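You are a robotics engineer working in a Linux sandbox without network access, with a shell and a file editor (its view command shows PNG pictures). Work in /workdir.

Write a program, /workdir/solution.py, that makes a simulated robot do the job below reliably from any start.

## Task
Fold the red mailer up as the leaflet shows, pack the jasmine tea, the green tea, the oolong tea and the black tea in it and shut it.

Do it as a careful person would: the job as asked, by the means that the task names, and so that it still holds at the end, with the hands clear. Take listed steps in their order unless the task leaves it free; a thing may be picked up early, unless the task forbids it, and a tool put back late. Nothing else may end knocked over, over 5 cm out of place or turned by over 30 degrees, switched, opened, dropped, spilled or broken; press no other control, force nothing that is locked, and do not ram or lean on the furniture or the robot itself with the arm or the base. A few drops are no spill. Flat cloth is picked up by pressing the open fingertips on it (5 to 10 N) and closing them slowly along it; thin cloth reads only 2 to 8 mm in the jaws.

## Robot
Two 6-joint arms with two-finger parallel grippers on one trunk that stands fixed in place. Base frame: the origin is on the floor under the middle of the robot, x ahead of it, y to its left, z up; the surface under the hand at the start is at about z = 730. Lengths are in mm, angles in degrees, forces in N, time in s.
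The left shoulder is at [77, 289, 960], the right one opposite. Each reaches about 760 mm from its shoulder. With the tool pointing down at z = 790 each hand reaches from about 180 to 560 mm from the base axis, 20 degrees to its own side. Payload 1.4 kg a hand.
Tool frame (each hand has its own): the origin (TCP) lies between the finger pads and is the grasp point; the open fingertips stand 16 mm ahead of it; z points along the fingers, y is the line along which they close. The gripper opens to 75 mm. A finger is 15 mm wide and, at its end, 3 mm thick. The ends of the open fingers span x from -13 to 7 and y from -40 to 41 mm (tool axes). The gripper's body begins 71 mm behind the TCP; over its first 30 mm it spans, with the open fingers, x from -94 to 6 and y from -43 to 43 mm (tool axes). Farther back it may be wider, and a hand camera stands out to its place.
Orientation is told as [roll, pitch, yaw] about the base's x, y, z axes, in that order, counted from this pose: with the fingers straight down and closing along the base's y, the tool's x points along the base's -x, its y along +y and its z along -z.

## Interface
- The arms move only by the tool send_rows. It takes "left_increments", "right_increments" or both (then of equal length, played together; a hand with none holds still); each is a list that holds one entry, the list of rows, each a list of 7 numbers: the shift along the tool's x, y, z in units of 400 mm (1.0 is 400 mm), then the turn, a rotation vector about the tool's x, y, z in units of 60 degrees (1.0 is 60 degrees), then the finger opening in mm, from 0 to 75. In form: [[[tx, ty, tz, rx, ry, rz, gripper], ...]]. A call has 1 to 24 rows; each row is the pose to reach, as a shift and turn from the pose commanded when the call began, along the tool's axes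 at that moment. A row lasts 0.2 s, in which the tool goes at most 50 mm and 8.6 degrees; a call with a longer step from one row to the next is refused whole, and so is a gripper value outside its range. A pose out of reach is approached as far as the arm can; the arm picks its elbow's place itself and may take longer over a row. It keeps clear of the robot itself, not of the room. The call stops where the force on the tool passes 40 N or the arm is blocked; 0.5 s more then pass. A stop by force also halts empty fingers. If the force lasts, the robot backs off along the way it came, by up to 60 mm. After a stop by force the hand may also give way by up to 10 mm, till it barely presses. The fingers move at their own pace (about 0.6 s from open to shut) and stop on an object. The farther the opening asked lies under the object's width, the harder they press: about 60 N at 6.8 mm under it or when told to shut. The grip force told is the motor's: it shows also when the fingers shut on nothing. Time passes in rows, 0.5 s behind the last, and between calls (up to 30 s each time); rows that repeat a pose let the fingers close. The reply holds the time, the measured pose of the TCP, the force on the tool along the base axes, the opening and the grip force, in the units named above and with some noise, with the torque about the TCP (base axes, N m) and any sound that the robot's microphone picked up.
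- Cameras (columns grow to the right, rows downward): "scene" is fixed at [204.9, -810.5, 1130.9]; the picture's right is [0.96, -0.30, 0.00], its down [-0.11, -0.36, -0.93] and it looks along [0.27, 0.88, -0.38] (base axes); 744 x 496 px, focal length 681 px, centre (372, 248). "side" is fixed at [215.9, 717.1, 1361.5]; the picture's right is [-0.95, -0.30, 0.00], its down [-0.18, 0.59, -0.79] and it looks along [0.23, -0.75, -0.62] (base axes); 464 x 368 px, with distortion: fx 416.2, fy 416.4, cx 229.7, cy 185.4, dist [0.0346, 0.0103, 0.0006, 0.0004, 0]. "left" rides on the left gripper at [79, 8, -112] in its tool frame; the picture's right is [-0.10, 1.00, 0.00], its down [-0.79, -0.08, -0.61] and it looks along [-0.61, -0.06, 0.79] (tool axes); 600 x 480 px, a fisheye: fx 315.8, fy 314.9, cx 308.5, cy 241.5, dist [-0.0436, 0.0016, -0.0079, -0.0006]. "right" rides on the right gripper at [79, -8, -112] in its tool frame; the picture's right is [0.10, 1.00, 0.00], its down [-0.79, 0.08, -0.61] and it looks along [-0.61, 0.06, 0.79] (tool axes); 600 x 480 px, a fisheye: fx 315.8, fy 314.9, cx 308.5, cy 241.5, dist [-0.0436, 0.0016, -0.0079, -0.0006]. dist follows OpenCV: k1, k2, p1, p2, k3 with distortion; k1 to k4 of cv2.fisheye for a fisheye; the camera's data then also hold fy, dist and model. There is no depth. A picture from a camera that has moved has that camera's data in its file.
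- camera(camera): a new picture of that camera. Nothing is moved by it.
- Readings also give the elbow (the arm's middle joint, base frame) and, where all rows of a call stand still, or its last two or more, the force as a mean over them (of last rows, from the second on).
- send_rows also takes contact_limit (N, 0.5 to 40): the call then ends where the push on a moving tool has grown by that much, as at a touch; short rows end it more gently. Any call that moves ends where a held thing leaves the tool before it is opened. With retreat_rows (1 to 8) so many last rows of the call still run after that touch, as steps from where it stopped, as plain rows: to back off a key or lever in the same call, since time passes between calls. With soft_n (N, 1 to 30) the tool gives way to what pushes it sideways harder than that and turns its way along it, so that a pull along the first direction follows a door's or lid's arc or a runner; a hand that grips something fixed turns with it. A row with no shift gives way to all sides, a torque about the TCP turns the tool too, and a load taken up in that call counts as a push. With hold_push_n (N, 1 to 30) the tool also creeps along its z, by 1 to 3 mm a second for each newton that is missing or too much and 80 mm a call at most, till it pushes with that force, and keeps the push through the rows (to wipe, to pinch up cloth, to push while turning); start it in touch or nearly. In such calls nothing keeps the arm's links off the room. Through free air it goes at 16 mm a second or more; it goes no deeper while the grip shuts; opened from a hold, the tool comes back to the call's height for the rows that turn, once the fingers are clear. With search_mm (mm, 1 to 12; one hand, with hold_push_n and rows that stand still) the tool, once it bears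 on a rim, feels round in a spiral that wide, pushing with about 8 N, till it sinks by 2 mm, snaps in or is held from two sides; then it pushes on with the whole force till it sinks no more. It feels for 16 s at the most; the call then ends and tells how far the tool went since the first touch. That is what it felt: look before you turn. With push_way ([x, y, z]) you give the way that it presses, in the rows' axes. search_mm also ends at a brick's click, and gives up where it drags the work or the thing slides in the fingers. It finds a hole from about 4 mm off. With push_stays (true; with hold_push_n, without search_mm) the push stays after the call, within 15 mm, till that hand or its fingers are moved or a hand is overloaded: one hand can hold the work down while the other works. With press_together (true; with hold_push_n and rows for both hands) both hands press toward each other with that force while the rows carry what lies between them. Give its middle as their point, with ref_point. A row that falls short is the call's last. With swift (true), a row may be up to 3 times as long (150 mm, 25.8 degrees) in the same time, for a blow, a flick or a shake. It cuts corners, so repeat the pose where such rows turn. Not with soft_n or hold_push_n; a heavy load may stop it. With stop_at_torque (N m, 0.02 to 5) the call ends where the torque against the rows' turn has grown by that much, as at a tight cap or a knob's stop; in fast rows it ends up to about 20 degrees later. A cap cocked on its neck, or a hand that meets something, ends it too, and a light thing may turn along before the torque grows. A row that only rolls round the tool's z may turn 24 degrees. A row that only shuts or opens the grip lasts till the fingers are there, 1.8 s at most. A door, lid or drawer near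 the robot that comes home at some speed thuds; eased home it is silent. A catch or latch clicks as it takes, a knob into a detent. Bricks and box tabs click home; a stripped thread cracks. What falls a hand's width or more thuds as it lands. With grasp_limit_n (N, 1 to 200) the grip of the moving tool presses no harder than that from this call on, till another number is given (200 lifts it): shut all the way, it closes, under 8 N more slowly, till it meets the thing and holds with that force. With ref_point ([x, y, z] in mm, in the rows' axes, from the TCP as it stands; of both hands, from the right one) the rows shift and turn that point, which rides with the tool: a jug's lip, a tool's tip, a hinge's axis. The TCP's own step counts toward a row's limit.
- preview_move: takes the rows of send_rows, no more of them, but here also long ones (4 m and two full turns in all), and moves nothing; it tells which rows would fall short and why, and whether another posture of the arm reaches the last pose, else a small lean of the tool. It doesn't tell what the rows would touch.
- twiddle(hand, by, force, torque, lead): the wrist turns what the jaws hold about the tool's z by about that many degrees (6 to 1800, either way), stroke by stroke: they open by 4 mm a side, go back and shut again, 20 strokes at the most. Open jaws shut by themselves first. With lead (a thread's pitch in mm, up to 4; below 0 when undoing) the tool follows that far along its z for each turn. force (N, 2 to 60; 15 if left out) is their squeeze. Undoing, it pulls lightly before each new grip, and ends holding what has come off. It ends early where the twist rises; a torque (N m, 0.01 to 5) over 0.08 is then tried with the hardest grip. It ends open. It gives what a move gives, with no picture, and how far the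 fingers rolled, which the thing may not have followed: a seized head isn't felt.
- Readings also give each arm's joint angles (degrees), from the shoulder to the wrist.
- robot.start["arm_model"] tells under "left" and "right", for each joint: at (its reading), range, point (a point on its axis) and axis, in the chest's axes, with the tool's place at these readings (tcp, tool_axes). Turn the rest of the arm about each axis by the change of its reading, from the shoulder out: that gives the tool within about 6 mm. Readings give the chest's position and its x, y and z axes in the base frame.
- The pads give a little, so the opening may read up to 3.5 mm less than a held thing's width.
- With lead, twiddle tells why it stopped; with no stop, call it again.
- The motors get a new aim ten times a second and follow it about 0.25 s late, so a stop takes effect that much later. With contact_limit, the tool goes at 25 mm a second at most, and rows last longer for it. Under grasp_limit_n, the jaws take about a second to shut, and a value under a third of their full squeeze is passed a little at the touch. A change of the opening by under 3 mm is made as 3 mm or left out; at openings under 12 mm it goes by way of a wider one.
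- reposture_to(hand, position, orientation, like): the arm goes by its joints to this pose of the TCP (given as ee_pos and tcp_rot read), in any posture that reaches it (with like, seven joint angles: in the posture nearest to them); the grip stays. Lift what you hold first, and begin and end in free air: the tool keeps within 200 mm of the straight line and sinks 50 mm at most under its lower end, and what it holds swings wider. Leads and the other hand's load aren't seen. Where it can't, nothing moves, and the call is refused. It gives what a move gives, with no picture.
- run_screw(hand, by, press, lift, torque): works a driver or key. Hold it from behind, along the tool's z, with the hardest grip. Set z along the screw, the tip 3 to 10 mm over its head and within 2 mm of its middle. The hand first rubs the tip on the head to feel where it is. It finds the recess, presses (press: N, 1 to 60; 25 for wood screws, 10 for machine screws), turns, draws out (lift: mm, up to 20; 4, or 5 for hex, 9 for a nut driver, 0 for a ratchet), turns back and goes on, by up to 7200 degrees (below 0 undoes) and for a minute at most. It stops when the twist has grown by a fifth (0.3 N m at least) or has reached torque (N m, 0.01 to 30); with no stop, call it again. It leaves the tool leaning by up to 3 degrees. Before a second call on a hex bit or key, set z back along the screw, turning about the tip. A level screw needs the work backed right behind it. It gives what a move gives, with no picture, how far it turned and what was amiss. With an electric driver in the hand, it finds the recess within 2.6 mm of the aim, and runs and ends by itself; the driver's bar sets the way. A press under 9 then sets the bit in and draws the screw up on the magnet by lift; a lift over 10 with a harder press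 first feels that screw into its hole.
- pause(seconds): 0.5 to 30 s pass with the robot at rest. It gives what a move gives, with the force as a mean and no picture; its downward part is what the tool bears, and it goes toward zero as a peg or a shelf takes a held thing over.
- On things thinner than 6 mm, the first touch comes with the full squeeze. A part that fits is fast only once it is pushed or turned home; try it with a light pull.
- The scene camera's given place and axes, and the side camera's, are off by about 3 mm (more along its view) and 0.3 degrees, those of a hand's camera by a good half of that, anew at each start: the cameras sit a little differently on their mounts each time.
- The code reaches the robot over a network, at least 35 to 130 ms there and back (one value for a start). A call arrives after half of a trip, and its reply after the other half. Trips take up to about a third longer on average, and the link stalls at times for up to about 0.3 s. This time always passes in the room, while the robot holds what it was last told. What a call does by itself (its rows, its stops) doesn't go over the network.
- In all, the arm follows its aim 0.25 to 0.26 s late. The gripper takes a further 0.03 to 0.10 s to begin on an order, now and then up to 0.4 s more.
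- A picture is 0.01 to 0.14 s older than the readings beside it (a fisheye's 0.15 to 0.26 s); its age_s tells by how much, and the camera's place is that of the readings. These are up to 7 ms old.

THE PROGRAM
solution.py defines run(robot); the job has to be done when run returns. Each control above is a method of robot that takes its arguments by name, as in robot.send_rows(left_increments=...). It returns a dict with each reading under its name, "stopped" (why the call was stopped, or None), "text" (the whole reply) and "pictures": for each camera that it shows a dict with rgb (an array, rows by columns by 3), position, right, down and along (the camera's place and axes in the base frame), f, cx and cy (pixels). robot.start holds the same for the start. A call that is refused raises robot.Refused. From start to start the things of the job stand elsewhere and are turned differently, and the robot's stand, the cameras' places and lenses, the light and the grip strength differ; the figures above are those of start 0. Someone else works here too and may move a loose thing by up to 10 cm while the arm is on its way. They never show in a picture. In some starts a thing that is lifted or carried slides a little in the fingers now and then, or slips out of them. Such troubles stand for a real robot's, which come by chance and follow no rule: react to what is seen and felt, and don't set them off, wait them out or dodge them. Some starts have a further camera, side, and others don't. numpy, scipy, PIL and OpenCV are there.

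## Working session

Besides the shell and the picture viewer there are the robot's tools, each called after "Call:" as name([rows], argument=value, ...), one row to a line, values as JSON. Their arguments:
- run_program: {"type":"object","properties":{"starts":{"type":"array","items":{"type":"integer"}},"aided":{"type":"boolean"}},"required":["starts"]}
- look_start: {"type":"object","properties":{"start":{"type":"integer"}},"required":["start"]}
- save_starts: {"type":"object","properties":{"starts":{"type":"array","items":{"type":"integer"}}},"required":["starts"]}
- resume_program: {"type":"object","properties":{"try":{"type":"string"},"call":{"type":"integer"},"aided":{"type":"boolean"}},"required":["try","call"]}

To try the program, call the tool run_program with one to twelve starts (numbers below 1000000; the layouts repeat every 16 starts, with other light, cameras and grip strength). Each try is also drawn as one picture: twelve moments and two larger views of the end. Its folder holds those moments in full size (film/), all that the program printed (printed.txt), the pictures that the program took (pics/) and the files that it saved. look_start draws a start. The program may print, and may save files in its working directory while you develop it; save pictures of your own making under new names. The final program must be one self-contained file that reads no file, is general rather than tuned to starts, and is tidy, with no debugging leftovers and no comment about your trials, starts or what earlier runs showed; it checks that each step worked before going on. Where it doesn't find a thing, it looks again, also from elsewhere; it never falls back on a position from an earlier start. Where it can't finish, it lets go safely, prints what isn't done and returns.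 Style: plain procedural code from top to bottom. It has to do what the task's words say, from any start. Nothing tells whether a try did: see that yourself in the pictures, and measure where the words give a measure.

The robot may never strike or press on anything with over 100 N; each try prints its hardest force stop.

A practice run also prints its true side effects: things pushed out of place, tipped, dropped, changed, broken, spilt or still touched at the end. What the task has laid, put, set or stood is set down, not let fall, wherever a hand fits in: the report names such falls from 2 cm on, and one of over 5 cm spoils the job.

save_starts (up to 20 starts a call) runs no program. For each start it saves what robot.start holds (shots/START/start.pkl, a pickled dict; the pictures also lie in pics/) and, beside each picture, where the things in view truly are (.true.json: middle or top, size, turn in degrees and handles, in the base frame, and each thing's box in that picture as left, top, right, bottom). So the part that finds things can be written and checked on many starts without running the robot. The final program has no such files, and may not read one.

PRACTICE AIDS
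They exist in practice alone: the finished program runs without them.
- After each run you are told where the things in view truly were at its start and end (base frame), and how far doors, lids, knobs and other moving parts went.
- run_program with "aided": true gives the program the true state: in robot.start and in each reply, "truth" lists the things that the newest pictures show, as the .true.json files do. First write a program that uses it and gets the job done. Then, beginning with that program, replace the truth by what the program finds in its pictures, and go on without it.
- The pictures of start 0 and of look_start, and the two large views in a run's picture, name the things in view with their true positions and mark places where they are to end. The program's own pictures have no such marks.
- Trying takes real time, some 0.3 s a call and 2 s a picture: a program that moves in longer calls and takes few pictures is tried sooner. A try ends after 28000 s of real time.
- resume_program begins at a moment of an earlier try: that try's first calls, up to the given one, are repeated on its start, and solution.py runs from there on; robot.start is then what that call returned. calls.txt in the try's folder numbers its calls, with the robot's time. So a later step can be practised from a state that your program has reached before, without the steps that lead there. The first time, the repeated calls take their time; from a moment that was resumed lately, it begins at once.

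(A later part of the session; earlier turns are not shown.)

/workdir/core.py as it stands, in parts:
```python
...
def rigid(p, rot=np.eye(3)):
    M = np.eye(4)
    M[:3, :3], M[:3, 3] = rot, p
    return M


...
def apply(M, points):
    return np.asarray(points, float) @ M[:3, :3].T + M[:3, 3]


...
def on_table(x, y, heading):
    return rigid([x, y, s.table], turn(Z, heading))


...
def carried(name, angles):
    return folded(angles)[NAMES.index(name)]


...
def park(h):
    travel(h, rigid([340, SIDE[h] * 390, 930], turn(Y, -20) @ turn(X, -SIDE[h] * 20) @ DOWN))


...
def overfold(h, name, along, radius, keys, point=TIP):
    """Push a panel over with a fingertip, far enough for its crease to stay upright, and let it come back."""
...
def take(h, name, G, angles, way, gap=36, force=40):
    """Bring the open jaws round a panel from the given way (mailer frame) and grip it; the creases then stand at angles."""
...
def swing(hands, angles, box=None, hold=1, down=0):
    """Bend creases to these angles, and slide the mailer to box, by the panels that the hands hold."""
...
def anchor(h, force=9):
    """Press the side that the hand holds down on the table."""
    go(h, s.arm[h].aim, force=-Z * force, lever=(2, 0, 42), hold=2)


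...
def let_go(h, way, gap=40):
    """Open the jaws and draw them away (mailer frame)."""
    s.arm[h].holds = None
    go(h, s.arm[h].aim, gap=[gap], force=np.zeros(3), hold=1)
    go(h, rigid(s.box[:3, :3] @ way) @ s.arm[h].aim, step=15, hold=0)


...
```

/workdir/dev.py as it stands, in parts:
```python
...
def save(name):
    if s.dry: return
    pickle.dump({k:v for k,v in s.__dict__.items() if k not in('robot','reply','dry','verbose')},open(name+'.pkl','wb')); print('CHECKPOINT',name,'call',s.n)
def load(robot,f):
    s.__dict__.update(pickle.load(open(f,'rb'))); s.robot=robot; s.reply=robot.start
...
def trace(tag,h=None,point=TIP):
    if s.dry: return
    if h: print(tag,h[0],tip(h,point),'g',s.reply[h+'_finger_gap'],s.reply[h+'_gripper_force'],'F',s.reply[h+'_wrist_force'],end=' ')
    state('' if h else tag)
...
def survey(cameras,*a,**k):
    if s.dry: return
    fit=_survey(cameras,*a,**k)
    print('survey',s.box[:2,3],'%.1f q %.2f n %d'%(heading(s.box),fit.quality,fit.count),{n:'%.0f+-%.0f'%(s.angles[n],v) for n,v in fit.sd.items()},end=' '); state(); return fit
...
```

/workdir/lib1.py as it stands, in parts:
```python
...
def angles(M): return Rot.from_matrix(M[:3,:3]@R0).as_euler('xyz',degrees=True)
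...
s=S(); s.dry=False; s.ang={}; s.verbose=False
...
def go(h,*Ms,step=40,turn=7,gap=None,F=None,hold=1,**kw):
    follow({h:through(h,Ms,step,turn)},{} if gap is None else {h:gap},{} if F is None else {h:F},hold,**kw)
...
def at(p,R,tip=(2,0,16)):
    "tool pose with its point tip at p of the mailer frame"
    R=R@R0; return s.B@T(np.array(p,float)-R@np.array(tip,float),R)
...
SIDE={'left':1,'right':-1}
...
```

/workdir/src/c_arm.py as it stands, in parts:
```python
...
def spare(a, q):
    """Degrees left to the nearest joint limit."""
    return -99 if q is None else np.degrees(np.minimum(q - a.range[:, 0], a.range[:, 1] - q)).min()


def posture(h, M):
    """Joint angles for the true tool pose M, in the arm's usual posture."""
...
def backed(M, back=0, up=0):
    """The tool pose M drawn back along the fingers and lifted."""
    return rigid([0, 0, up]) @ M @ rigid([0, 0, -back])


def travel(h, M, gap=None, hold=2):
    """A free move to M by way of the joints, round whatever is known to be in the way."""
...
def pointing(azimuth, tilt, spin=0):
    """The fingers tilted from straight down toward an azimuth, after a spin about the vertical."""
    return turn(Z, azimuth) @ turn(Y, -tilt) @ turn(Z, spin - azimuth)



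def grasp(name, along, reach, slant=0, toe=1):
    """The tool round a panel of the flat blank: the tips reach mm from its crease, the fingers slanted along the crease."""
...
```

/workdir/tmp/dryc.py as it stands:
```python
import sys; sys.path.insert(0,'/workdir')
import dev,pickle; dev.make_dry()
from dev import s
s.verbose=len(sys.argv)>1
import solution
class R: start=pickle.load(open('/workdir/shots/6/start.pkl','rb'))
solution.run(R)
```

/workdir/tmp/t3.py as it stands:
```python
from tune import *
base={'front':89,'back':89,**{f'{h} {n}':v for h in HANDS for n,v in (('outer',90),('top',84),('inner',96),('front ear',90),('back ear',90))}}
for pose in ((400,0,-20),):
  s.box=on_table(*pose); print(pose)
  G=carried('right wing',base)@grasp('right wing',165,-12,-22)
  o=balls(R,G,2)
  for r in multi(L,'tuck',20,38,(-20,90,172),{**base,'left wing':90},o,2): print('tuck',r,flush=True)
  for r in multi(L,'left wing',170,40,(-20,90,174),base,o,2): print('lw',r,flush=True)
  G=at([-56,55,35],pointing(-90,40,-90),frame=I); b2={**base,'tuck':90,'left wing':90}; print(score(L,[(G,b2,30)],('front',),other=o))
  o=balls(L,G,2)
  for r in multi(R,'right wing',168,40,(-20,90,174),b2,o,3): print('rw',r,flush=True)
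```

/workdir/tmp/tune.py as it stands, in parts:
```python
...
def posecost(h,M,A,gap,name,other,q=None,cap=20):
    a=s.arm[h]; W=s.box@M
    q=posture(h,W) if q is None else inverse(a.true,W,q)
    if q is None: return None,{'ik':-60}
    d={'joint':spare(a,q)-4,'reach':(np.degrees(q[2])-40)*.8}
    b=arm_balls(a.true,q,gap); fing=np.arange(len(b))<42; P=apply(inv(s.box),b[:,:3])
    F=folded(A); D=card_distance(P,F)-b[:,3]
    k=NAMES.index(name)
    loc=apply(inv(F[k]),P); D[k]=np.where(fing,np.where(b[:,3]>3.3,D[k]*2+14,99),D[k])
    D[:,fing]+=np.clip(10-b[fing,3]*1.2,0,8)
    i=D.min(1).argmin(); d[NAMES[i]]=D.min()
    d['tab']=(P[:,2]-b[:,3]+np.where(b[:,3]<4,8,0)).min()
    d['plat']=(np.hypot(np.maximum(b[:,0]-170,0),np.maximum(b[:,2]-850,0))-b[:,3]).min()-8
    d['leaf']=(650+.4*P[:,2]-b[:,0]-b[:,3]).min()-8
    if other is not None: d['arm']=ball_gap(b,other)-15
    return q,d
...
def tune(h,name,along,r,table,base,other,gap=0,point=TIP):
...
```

```bash
cd /workdir && python - <<'E'
t=open('tmp/tune.py').read()
t=t.replace("    i=D.min(1).argmin()","""    j=np.clip(loc[:,:2]+450.5,0,899).astype(int); ins=(FAR[k][j[:,0],j[:,1]]<b[:,3])&fing
    d['lead']=24-2*((loc[ins,2]+b[ins,3]).max() if ins.any() else 0)
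    i=D.min(1).argmin()""")
open('tmp/tune.py','w').write(t)
E
cd tmp && time python t3.py
```

```text
(400, 0, -20)
tuck (np.float64(57.0), (-11.4, 'lead', -20), [(-20, (-5, 10, 90)), (90, (0, 10, 80)), (172, (5, 50, 65))])
tuck (np.float64(94.5), (-14.0, 'lead', -20), [(-20, (0, 15, -90)), (90, (-40, 20, -85)), (172, (-25, 40, -85))])
lw (np.float64(15.3), (-1.2, 'lead', -20), [(-20, (-90, 45, 105)), (90, (-70, 55, 85)), (174, (-40, 45, 85))])
lw (np.float64(18.2), (-4.2, 'lead', -20), [(-20, (-85, 60, 115)), (90, (-65, 55, 85)), (174, (-60, 45, 95))])
(33.8, (0, 6), (0.5, 'left inner', 0))
rw (np.float64(6.8), (5.9, 'lid', 174), [(-20, (120, 55, -35)), (90, (95, 45, -40)), (174, (40, 70, -50))])
rw (np.float64(9.9), (7.3, 'joint', 174), [(-20, (125, 60, 85)), (90, (70, 65, 100)), (174, (45, 75, 110))])
rw (np.float64(19.3), (-1.2, 'lid', 174), [(-20, (120, 55, -40)), (90, (85, 55, -35)), (174, (60, 50, -60))])
real	0m35.488s
user	0m35.449s
sys	0m0.150s
```

```bash
cd /workdir && sed -i 's/(-20,90/(0,90/g' tmp/t3.py && cd tmp && time python t3.py
```

```text
(400, 0, -20)
tuck (np.float64(5.5), (4.7, 'lead', 0), [(0, (-75, 30, -105)), (90, (-50, 30, -95)), (172, (-25, 40, -85))])
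tuck (np.float64(8.8), (0.7, 'lead', 0), [(0, (-40, 15, -95)), (90, (-30, 30, -95)), (172, (-15, 45, -85))])
lw (np.float64(3.8), (10.6, 'lid', 174), [(0, (-80, 60, 110)), (90, (-70, 50, 85)), (174, (-30, 55, 75))])
lw (np.float64(4.6), (9.1, 'lead', 0), [(0, (-75, 65, 10)), (90, (-55, 60, 35)), (174, (-25, 65, 55))])
(33.8, (0, 6), (0.5, 'left inner', 0))
rw (np.float64(4.7), (8.5, 'tuck', 174), [(0, (105, 60, 0)), (90, (80, 60, -15)), (174, (35, 70, -35))])
rw (np.float64(4.9), (8.5, 'tuck', 174), [(0, (105, 55, -10)), (90, (70, 50, -20)), (174, (30, 70, -45))])
rw (np.float64(5.2), (6.4, 'tuck', 174), [(0, (110, 55, -5)), (90, (80, 60, -10)), (174, (35, 65, -50))])
real	0m33.631s
user	0m33.664s
sys	0m0.135s
```

```bash
cd /workdir && cat >> steps.py <<'E'
def sweep(h,name,along,radius,table,edge=52,back=(55,10)):
    keys=[(a,pointing(*k)) for a,k in table]
    keys[0]=(s.angles.get(name,0),keys[0][1])
    C=s.box@carried(name,s.angles); d=np.array([*PANELS[name][2],0.])
    first=rigid(C[:3,:3]@(-Z*13))@arc(name,along,radius,keys)[0][0]
    outside=rigid(C[:3,:3]@(d*(edge-radius+12)))@first
    travel(h,backed(outside,10,5),0)
    go(h,outside,first,step=12)
    overfold(h,name,along,radius,keys)
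    go(h,backed(s.arm[h].aim,*back),force=np.zeros(3),hold=0)
def corner(h,lean,tilt,gap,up=0,a=84):
    B=apply(carried('lid',{'back':90,'lid':lean}),[114.7+a,0,-up])
    return at(B,pointing(0,tilt,-SIDE[h]*90),(2,SIDE[h]*gap/2,16))
E
cat > solution.py <<'E'
import sys; sys.path.insert(0,'/workdir')
from steps import *
@guarded
def run(robot):
    load(robot,'/workdir/runs/082_start6/c19.pkl'); s.mute=['ear','inner','top','outer']
    park(L)
    swing([R],{},on_table(400,0,-20),down=2)
    let_go(R,(-15,0,45),30); s.angles['lid']=0
    G=grasp('right wing',165,-12,-22)
    way=-(carried('right wing',s.angles)@G)[:3,2]*80
    travel(R,rigid(s.box[:3,:3]@way)@s.box@carried('right wing',{**s.angles,'right wing':0})@G,40)
    survey(('scene',R,L),bent={'back':3,'lid':3,'right wing':5,'front':3})
    take(R,'right wing',G,{'right wing':0},way,40); anchor(R,3)
    save('c20')
    sweep(L,'left wing',170,40,[(0,(-80,60,110)),(90,(-70,50,85)),(176,(-30,55,75)),(115,(-60,52,80))])
    sweep(L,'tuck',20,38,[(0,(-75,30,-105)),(90,(-50,30,-95)),(174,(-25,40,-85)),(120,(-25,50,-85))])
    take(L,'front',inv(carried('front',s.angles))@at([-55,48,38],pointing(-90,35,-90),frame=np.eye(4)),{},(-8,15,35),24); anchor(L,8)
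    let_go(R,way,30); trace('free',R)
    sweep(R,'right wing',168,40,[(0,(105,60,0)),(90,(80,60,-15)),(176,(35,70,-35)),(115,(70,63,-20))])
    let_go(L,(-8,15,35),24); park(L); park(R)
    survey(('scene',R,L),bent={'back':3,'lid':5,'right wing':5,'left wing':5,'tuck':5})
    save('c21')
E
python tmp/dryc.py
```

```text
    run:7 swing:903 right marg 53 [ 45.  28. 121.  15. 122.  60.] {'mailer': -6}
    run:13 take:886 right marg 38 [ 13.  24. 136. -31.  39. -29.] {'mailer': -11}
    run:13 take:887 right marg 38 [ 13.  24. 136. -31.  39. -29.] {'mailer': -11}
ERR the left hand cannot take that pose [('run', 16), ('sweep', 42), ('travel', 472)]
end
```

```bash
cd /workdir && cat > tmp/t4.py <<'E'
from tune import *
base={'front':89,'back':89}
s.box=on_table(400,0,-20)
for k in ((-75,30,-105),(-75,45,-105),(-60,40,-100),(-80,55,-100),(-80,60,100),(-80,45,100),(-80,70,10)):
  for z in (207,245):
    q=posture(L,at([72,20,z],pointing(*k))); print(k,z,None if q is None else (np.degrees(q).round(),round(spare(s.arm[L],q))))
E
cd tmp; python t4.py
```

```text
(-75, 30, -105) 207 (array([ 32.,  43.,  54.,  69.,  64., -90.]), 19)
(-75, 30, -105) 245 (array([ 32.,  46.,  39.,  80.,  64., -90.]), 8)
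(-75, 45, -105) 207 (array([ 27.,  35.,  72.,  53.,  49., -90.]), 28)
(-75, 45, -105) 245 (array([ 27.,  35.,  63.,  62.,  49., -90.]), 26)
(-60, 40, -100) 207 (array([ 31.,  28.,  82.,  41.,  61., -81.]), 37)
(-60, 40, -100) 245 (array([ 31.,  28.,  74.,  49.,  61., -81.]), 37)
(-80, 55, -100) 207 (array([ 23.,  38.,  70.,  54.,  37., -88.]), 30)
(-80, 55, -100) 245 (array([ 23.,  38.,  62.,  62.,  37., -88.]), 26)
(-80, 60, 100) 207 (array([ 16.,  47.,  76.,  47.,  31., 102.]), 16)
(-80, 60, 100) 245 (array([ 16.,  44.,  71.,  54.,  31., 102.]), 16)
(-80, 45, 100) 207 (array([ 18.,  45.,  68.,  59.,  46., 102.]), 16)
(-80, 45, 100) 245 (array([ 18.,  44.,  61.,  67.,  46., 102.]), 16)
(-80, 70, 10) 207 (array([17., 56., 56., 51., 21., 18.]), 19)
(-80, 70, 10) 245 (array([17., 55., 49., 58., 21., 18.]), 19)
```

```bash
cd /workdir && sed -i 's/(0,(-75,30,-105)),(90,(-50,30,-95))/(0,(-72,45,-103)),(90,(-50,35,-95))/' solution.py && python tmp/dryc.py
```

```text
    run:7 swing:903 right marg 53 [ 45.  28. 121.  15. 122.  60.] {'mailer': -6}
    run:13 take:886 right marg 38 [ 13.  24. 136. -31.  39. -29.] {'mailer': -11}
    run:13 take:887 right marg 38 [ 13.  24. 136. -31.  39. -29.] {'mailer': -11}
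    sweep:44 overfold:862 right marg 19 [ 35.  28. 152. -67. 110.  78.] {'mailer': -7}
    sweep:44 overfold:864 right marg 22 [ 16.  24. 150. -51.  62.  74.] {'mailer': -10}
```

Call:
resume_program(try="082_start6", call=319, aided=true)

```text
start 6: the program ran to its end; ended at 620 s after 44 calls; force stops 0; side effects: none; picture: runs/083_start6/film.png
truly, at the start (base frame, mm): red mailer middle [377.0, -31.0, 731.0], turned -88.0 degrees; jasmine tea middle [469.0, 258.0, 740.0], turned -90.0 degrees; red mailer inside top [381.0, -31.0, 732.0], turned -88.0 degrees; green tea middle [577.0, -320.0, 740.0], turned -141.0 degrees; oolong tea middle [625.0, 261.0, 740.0], turned 128.0 degrees; black tea middle [279.0, -320.0, 740.0], turned -158.0 degrees; red mailer right outer wall middle [381.0, -153.0, 731.0], turned to -0.0 degrees (shut 90.0, open 0.0); red mailer right wall top middle [382.0, -185.0, 731.0], turned to 0.0 degrees (shut 90.0, open 0.0); red mailer right front ear middle [296.0, -148.0, 731.0], turned to -0.0 degrees (shut 90.0, open 0.0); red mailer right inner wall middle [383.0, -216.0, 731.0], turned to 0.0 degrees (shut 90.0, open 0.0); red mailer left front ear middle [289.0, 80.0, 731.0], turned to -0.0 degrees (shut 90.0, open 0.0); red mailer right back ear middle [464.0, -142.0, 731.0], turned to 0.0 degrees (shut 90.0, open 0.0); red mailer front wall middle [291.0, -34.0, 731.0], turned to 0.0 degrees (shut 90.0, open 0.0); red mailer left outer wall middle [373.0, 90.0, 731.0], turned to -0.0 degrees (shut 90.0, open 0.0); red mailer left wall top middle [371.0, 122.0, 731.0], turned to 0.0 degrees (shut 90.0, open 0.0); red mailer back wall middle [462.0, -28.0, 731.0], turned to -0.0 degrees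 (shut 90.0, open 0.0)
truly, at the end (base frame, mm): red mailer middle [395.0, 0.0, 731.0], turned -109.0 degrees; jasmine tea middle [469.0, 258.0, 740.0], turned -90.0 degrees; green tea middle [577.0, -320.0, 740.0], turned -141.0 degrees; oolong tea middle [625.0, 261.0, 740.0], turned 128.0 degrees; black tea middle [279.0, -320.0, 740.0], turned -158.0 degrees; red mailer right lid wing middle [404.0, -91.0, 847.0], turned to 87.5 degrees (shut 90.0, open 0.0); red mailer right wall top middle [366.0, -85.0, 790.0], turned to 82.5 degrees (shut 90.0, open 0.0); red mailer left front ear middle [394.0, 94.0, 759.0], turned to 89.5 degrees (shut 90.0, open 0.0); red mailer right outer wall middle [365.0, -87.0, 761.0], turned to 89.6 degrees (shut 90.0, open 0.0); red mailer left wall top middle [424.0, 85.0, 790.0], turned to 82.8 degrees (shut 90.0, open 0.0); red mailer right inner wall middle [367.0, -82.0, 762.0], turned to 96.7 degrees (shut 90.0, open 0.0); red mailer left lid wing middle [457.0, 66.0, 847.0], turned to 89.4 degrees (shut 90.0, open 0.0); red mailer left outer wall middle [425.0, 87.0, 761.0], turned to 89.6 degrees (shut 90.0, open 0.0); red mailer left inner wall middle [423.0, 81.0, 762.0], turned to 96.5 degrees (shut 90.0, open 0.0); red mailer tuck flap middle [440.0, -15.0, 922.0], turned to 33.4 degrees (shut 90.0, open 0.0); red mailer lid middle [451.0, -19.0, 845.0], turned to -1.4 degrees (shut 90.0, open 0.0)
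truly, parts that move: red mailer right outer wall turns from 90 (shut) to 0 (open) degrees: -0 at the start, -0 to 90.3 on the way, 89.6 at the end; red mailer right wall top turns from 90 (shut) to 0 (open) degrees: 0 at the start, 0 to 84.1 on the way, 82.5 at the end; red mailer right front ear turns from 90 (shut) to 0 (open) degrees: -0 at the start, -0 to 89.8 on the way, 89.5 at the end; red mailer right inner wall turns from 90 (shut) to 0 (open) degrees: 0 at the start, 0 to 96.7 on the way, 96.7 at the end; red mailer left front ear turns from 90 (shut) to 0 (open) degrees: -0 at the start, -0 to 90.1 on the way, 89.5 at the end; red mailer right back ear turns from 90 (shut) to 0 (open) degrees: 0 at the start, 0 to 0 on the way, 0 at the end; red mailer front wall turns from 90 (shut) to 0 (open) degrees: 0 at the start, 0 to 91.3 on the way, 91.1 at the end; red mailer left outer wall turns from 90 (shut) to 0 (open) degrees: -0 at the start, -0 to 90.5 on the way, 89.6 at the end
swung r [ -5.9 -87.6  32. ] g 7.6 17.5 F [3.2, 3.5, -1.6]  T 401 -3 -19  front=89 back=91 rw=13
survey [404.3  -4.4] -19.2 q 0.92 n 653 {'back': '89+-0', 'lid': '2+-1', 'right wing': '15+-1', 'front': '88+-1'}  T 402 -3 -20  front=89 back=91 rw=13
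take r [ 54.4 -71.4 107.1] g 38.6 0.0 F [-4.1, -2.3, 2.9]  T 402 -3 -20  front=89 back=91 rw=13
took r [ 56.6 -70.3 109.9] g 2.0 35.3 F [0.0, 1.1, 0.1]  T 401 -3 -19  front=89 back=91 rw=3
CHECKPOINT c20 call 333
over l [ 51.9  45.6 113.6] g 0.0 43.9 F [0.5, 1.4, 3.1]  T 404 0 -22 2 rw=-2 lid=1 lw=172
over l [ 71.1  22.7 155.5] g 0.0 43.4 F [-5.7, 5.9, 3.7]  T 393 -3 -16  front=89 back=90 rw=5 lw=90 tuck=62
take l [-59.8  50.1  35.4] g 24.4 0.1 F [-2.1, 2.5, 2.9]  T 389 1 -16  front=90 rw=3 lw=90
took l [-61.1  50.2  35.4] g 2.2 34.7 F [1.8, -0.1, 0.0]  T 395 0 -18  front=91 rw=2 lw=89
free r [  42.4 -142.5  139.8] g 30.0 0.1 F [4.6, 1.0, -0.8]  T 395 0 -18  front=91 back=91 rw=10 lw=89
over r [ 49.9 -43.7 111.3] g 0.0 10.9 F [-3.6, -2.2, 3.9]  T 395 0 -19  front=91 rw=169 lid=-6 tuck=34
survey [399.3  -1.1] -18.8 q 0.78 n 702 {'back': '89+-1', 'lid': '-0+-1', 'right wing': '90+-2', 'left wing': '93+-5', 'tuck': '98+-4'}  T 395 0 -19  rw=88 lid=-1 lw=89 tuck=33
CHECKPOINT c21 call 363
```

```bash
cd /workdir && wc -l src/*.py steps.py dev.py solution.py && cat src/a_math.py src/b_model.py
```

```text
   91 src/a_math.py
   87 src/b_model.py
  360 src/c_arm.py
  231 src/d_see.py
  185 src/e_job.py
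   48 steps.py
   79 dev.py
   22 solution.py
 1103 total
import re
from types import SimpleNamespace

import cv2
import numpy as np
from scipy.optimize import least_squares
from scipy.spatial.transform import Rotation

L, R = 'left', 'right'
HANDS = (L, R)
SIDE = {L: 1, R: -1}
OTHER = {L: R, R: L}
X, Y, Z = np.eye(3)
DOWN = np.diag([-1., 1, -1])
TIP = (2, 0, 16)
inv, norm = np.linalg.inv, np.linalg.norm
s = SimpleNamespace()


class Trouble(Exception):
    """A move could not be made as planned."""


# ---------------------------------------------------------------- poses

def rotm(axis, angle):
    K = np.array([[0, -axis[2], axis[1]], [axis[2], 0, -axis[0]], [-axis[1], axis[0], 0]])
    return np.eye(3) + np.sin(angle) * K + (1 - np.cos(angle)) * K @ K


def turn(axis, degrees):
    return rotm(axis, np.radians(degrees))


def rotvec(M):
    v = np.array([M[2, 1] - M[1, 2], M[0, 2] - M[2, 0], M[1, 0] - M[0, 1]]) / 2
    n = norm(v)
    return v if n < 1e-9 else v / n * np.arctan2(n, (np.trace(M[:3, :3]) - 1) / 2)


def unrotvec(v):
    n = norm(v)
    return rotm(v / n, n) if n > 1e-12 else np.eye(3)


def rigid(p, rot=np.eye(3)):
    M = np.eye(4)
    M[:3, :3], M[:3, 3] = rot, p
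    return M


def twist(x):
    return rigid(x[:3], unrotvec(x[3:]))


def square(rot):
    U, _, V = np.linalg.svd(rot)
    return U @ V


def apply(M, points):
    return np.asarray(points, float) @ M[:3, :3].T + M[:3, 3]


def between(A, B, t):
    return rigid(A[:3, 3] + (B[:3, 3] - A[:3, 3]) * t, A[:3, :3] @ unrotvec(rotvec(A[:3, :3].T @ B[:3, :3]) * t))


def apart(A, B):
    return norm(A[:3, 3] - B[:3, 3]), np.degrees(norm(rotvec(A[:3, :3].T @ B[:3, :3])))


def on_table(x, y, heading):
    return rigid([x, y, s.table], turn(Z, heading))


def heading(M):
    return np.degrees(np.arctan2(M[1, 0], M[0, 0]))


def wrap(degrees, period=360):
    return (degrees + period / 2) % period - period / 2


def cos(degrees):
    return np.cos(np.radians(degrees))


def sin(degrees):
    return np.sin(np.radians(degrees))


# ---------------------------------------------------------------- the mailer
# Its frame has the origin under the middle of the floor, x toward the lid and z up.
# A panel is (parent, point of its crease, direction away from the crease, outline when flat).

def mailer_panels():
    def whole(half):
        return half + [(u, -v) for u, v in half[::-1]]

    panels = {
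        'floor': (None, None, None, whole([(-56, 92), (56, 92)])),
        'front': ('floor', (-56, 0), (-1, 0), whole([(-56, 90), (-114.5, 90), (-114.5, 10), (-111.5, 7), (-104.5, 2)])),
        'back': ('floor', (56, 0), (1, 0), whole([(56, 90), (114.7, 90)])),
        'lid': ('back', (114.7, 0), (1, 0), whole([(114.7, 83.3), (224, 83.3)])),
        'tuck': ('lid', (224, 0), (1, 0), whole([(224, 78.5), (258, 78.5), (265, 77), (272, 72.5), (276, 66), (277.5, 58)]))}
    ear = [(59, 89), (112.5, 89), (111, 116), (97, 141.3), (62, 141.3), (59, 138)]
    wing = [(118.5, 82), (120, 93), (125, 103), (135, 114), (148, 123.5), (163, 132.5), (202.5, 132.5), (218.5, 84), (218.5, 82)]
    for side, g in SIDE.items():
        for name, parent, crease, outline in (
                ('front ear', 'front', 89, [(-u, v) for u, v in ear]),
                ('back ear', 'back', 89, ear),
                ('outer', 'floor', 92, [(-57, 92), (57, 92), (57, 150.5), (-57, 150.5)]),
                ('top', side + ' outer', 150.5, [(-55, 150.5), (55, 150.5), (55, 156.3), (-55, 156.3)]),
                ('inner', side + ' top', 156.3, [(-53.5, 156.3), (53.5, 156.3), (50.7, 213.3), (-50.7, 213.3)]),
                ('wing', 'lid', 82, wing)):
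            panels[f'{side} {name}'] = (parent, (0, g * crease), (0, g), [(u, g * v) for u, v in outline])
    return panels


def flat_maps():
    """Maps of the flat blank, a pixel to the mm: which panel lies there, and how far each panel is."""
    label = np.full((900, 900), 255, np.uint8)
    far = []
    for k, panel in enumerate(PANELS.values()):
        mask = np.zeros((900, 900), np.uint8)
        cv2.fillPoly(mask, [np.int32((np.array(panel[3])[:, ::-1] + 450) * 16)], 1, shift=4)
        label[mask > 0] = k
        far.append(cv2.distanceTransform(1 - mask, cv2.DIST_L2, 5))
    return label, np.array(far)


def rim_points():
    """Points round every panel: panel number, place, outward normal, and whether the card is cut there."""
    out = []
    for k, panel in enumerate(PANELS.values()):
        A = np.array(panel[3], float)
        B = np.roll(A, -1, 0)
        sense = np.sign((A[:, 0] * B[:, 1] - A[:, 1] * B[:, 0]).sum())
        for a, b in zip(A, B):
            count = int(norm(b - a) / 5)
            n = np.array([b[1] - a[1], a[0] - b[0]]) * sense / norm(b - a)
            for t in (np.arange(count) + .5) / max(count, 1):
                p = a + (b - a) * t
                out.append([k, *p, 1, *n, 0, LABEL[tuple(np.int32(p + n * 1.4 + 450.5))] in (255, k)])
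    out = np.array(out)
    return out[:, 0].astype(int), out[:, 1:4], out[:, 4:7], out[:, 7] > 0


PANELS = mailer_panels()
NAMES = list(PANELS)
LABEL, FAR = flat_maps()
RIM_PANEL, RIM_POINT, RIM_NORMAL, RIM_CUT = rim_points()
CREASE = dict(front=1.6, back=1.6, lid=1.5, tuck=1.4, ear=.47, wing=.9, outer=1)  # N mm to the degree
TEA = np.array([46., 70, 20])


def folded(angles):
    """For each panel the transform from the flat blank to where these crease angles put it."""
    out = {}
    for name, (parent, p, d, _) in PANELS.items():
        out[name] = out[parent] if parent else np.eye(4)
        if parent and angles.get(name):
            rot, p = turn([d[1], -d[0], 0], angles[name]), np.array([*p, 1.])
            out[name] = out[parent] @ rigid(p - rot @ p, rot)
    return np.array(list(out.values()))


def carried(name, angles):
    return folded(angles)[NAMES.index(name)]


def card_distance(points, folds):
    """Distance from each point (mailer frame) to each panel."""
    q = (points[None] - folds[:, None, :3, 3]) @ folds[:, :3, :3]
    i = np.clip(q[..., :2] + 450.5, 0, 899).astype(int)
    return np.hypot(FAR[np.arange(len(folds))[:, None], i[..., 0], i[..., 1]], q[..., 2] - 1) - 1
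```

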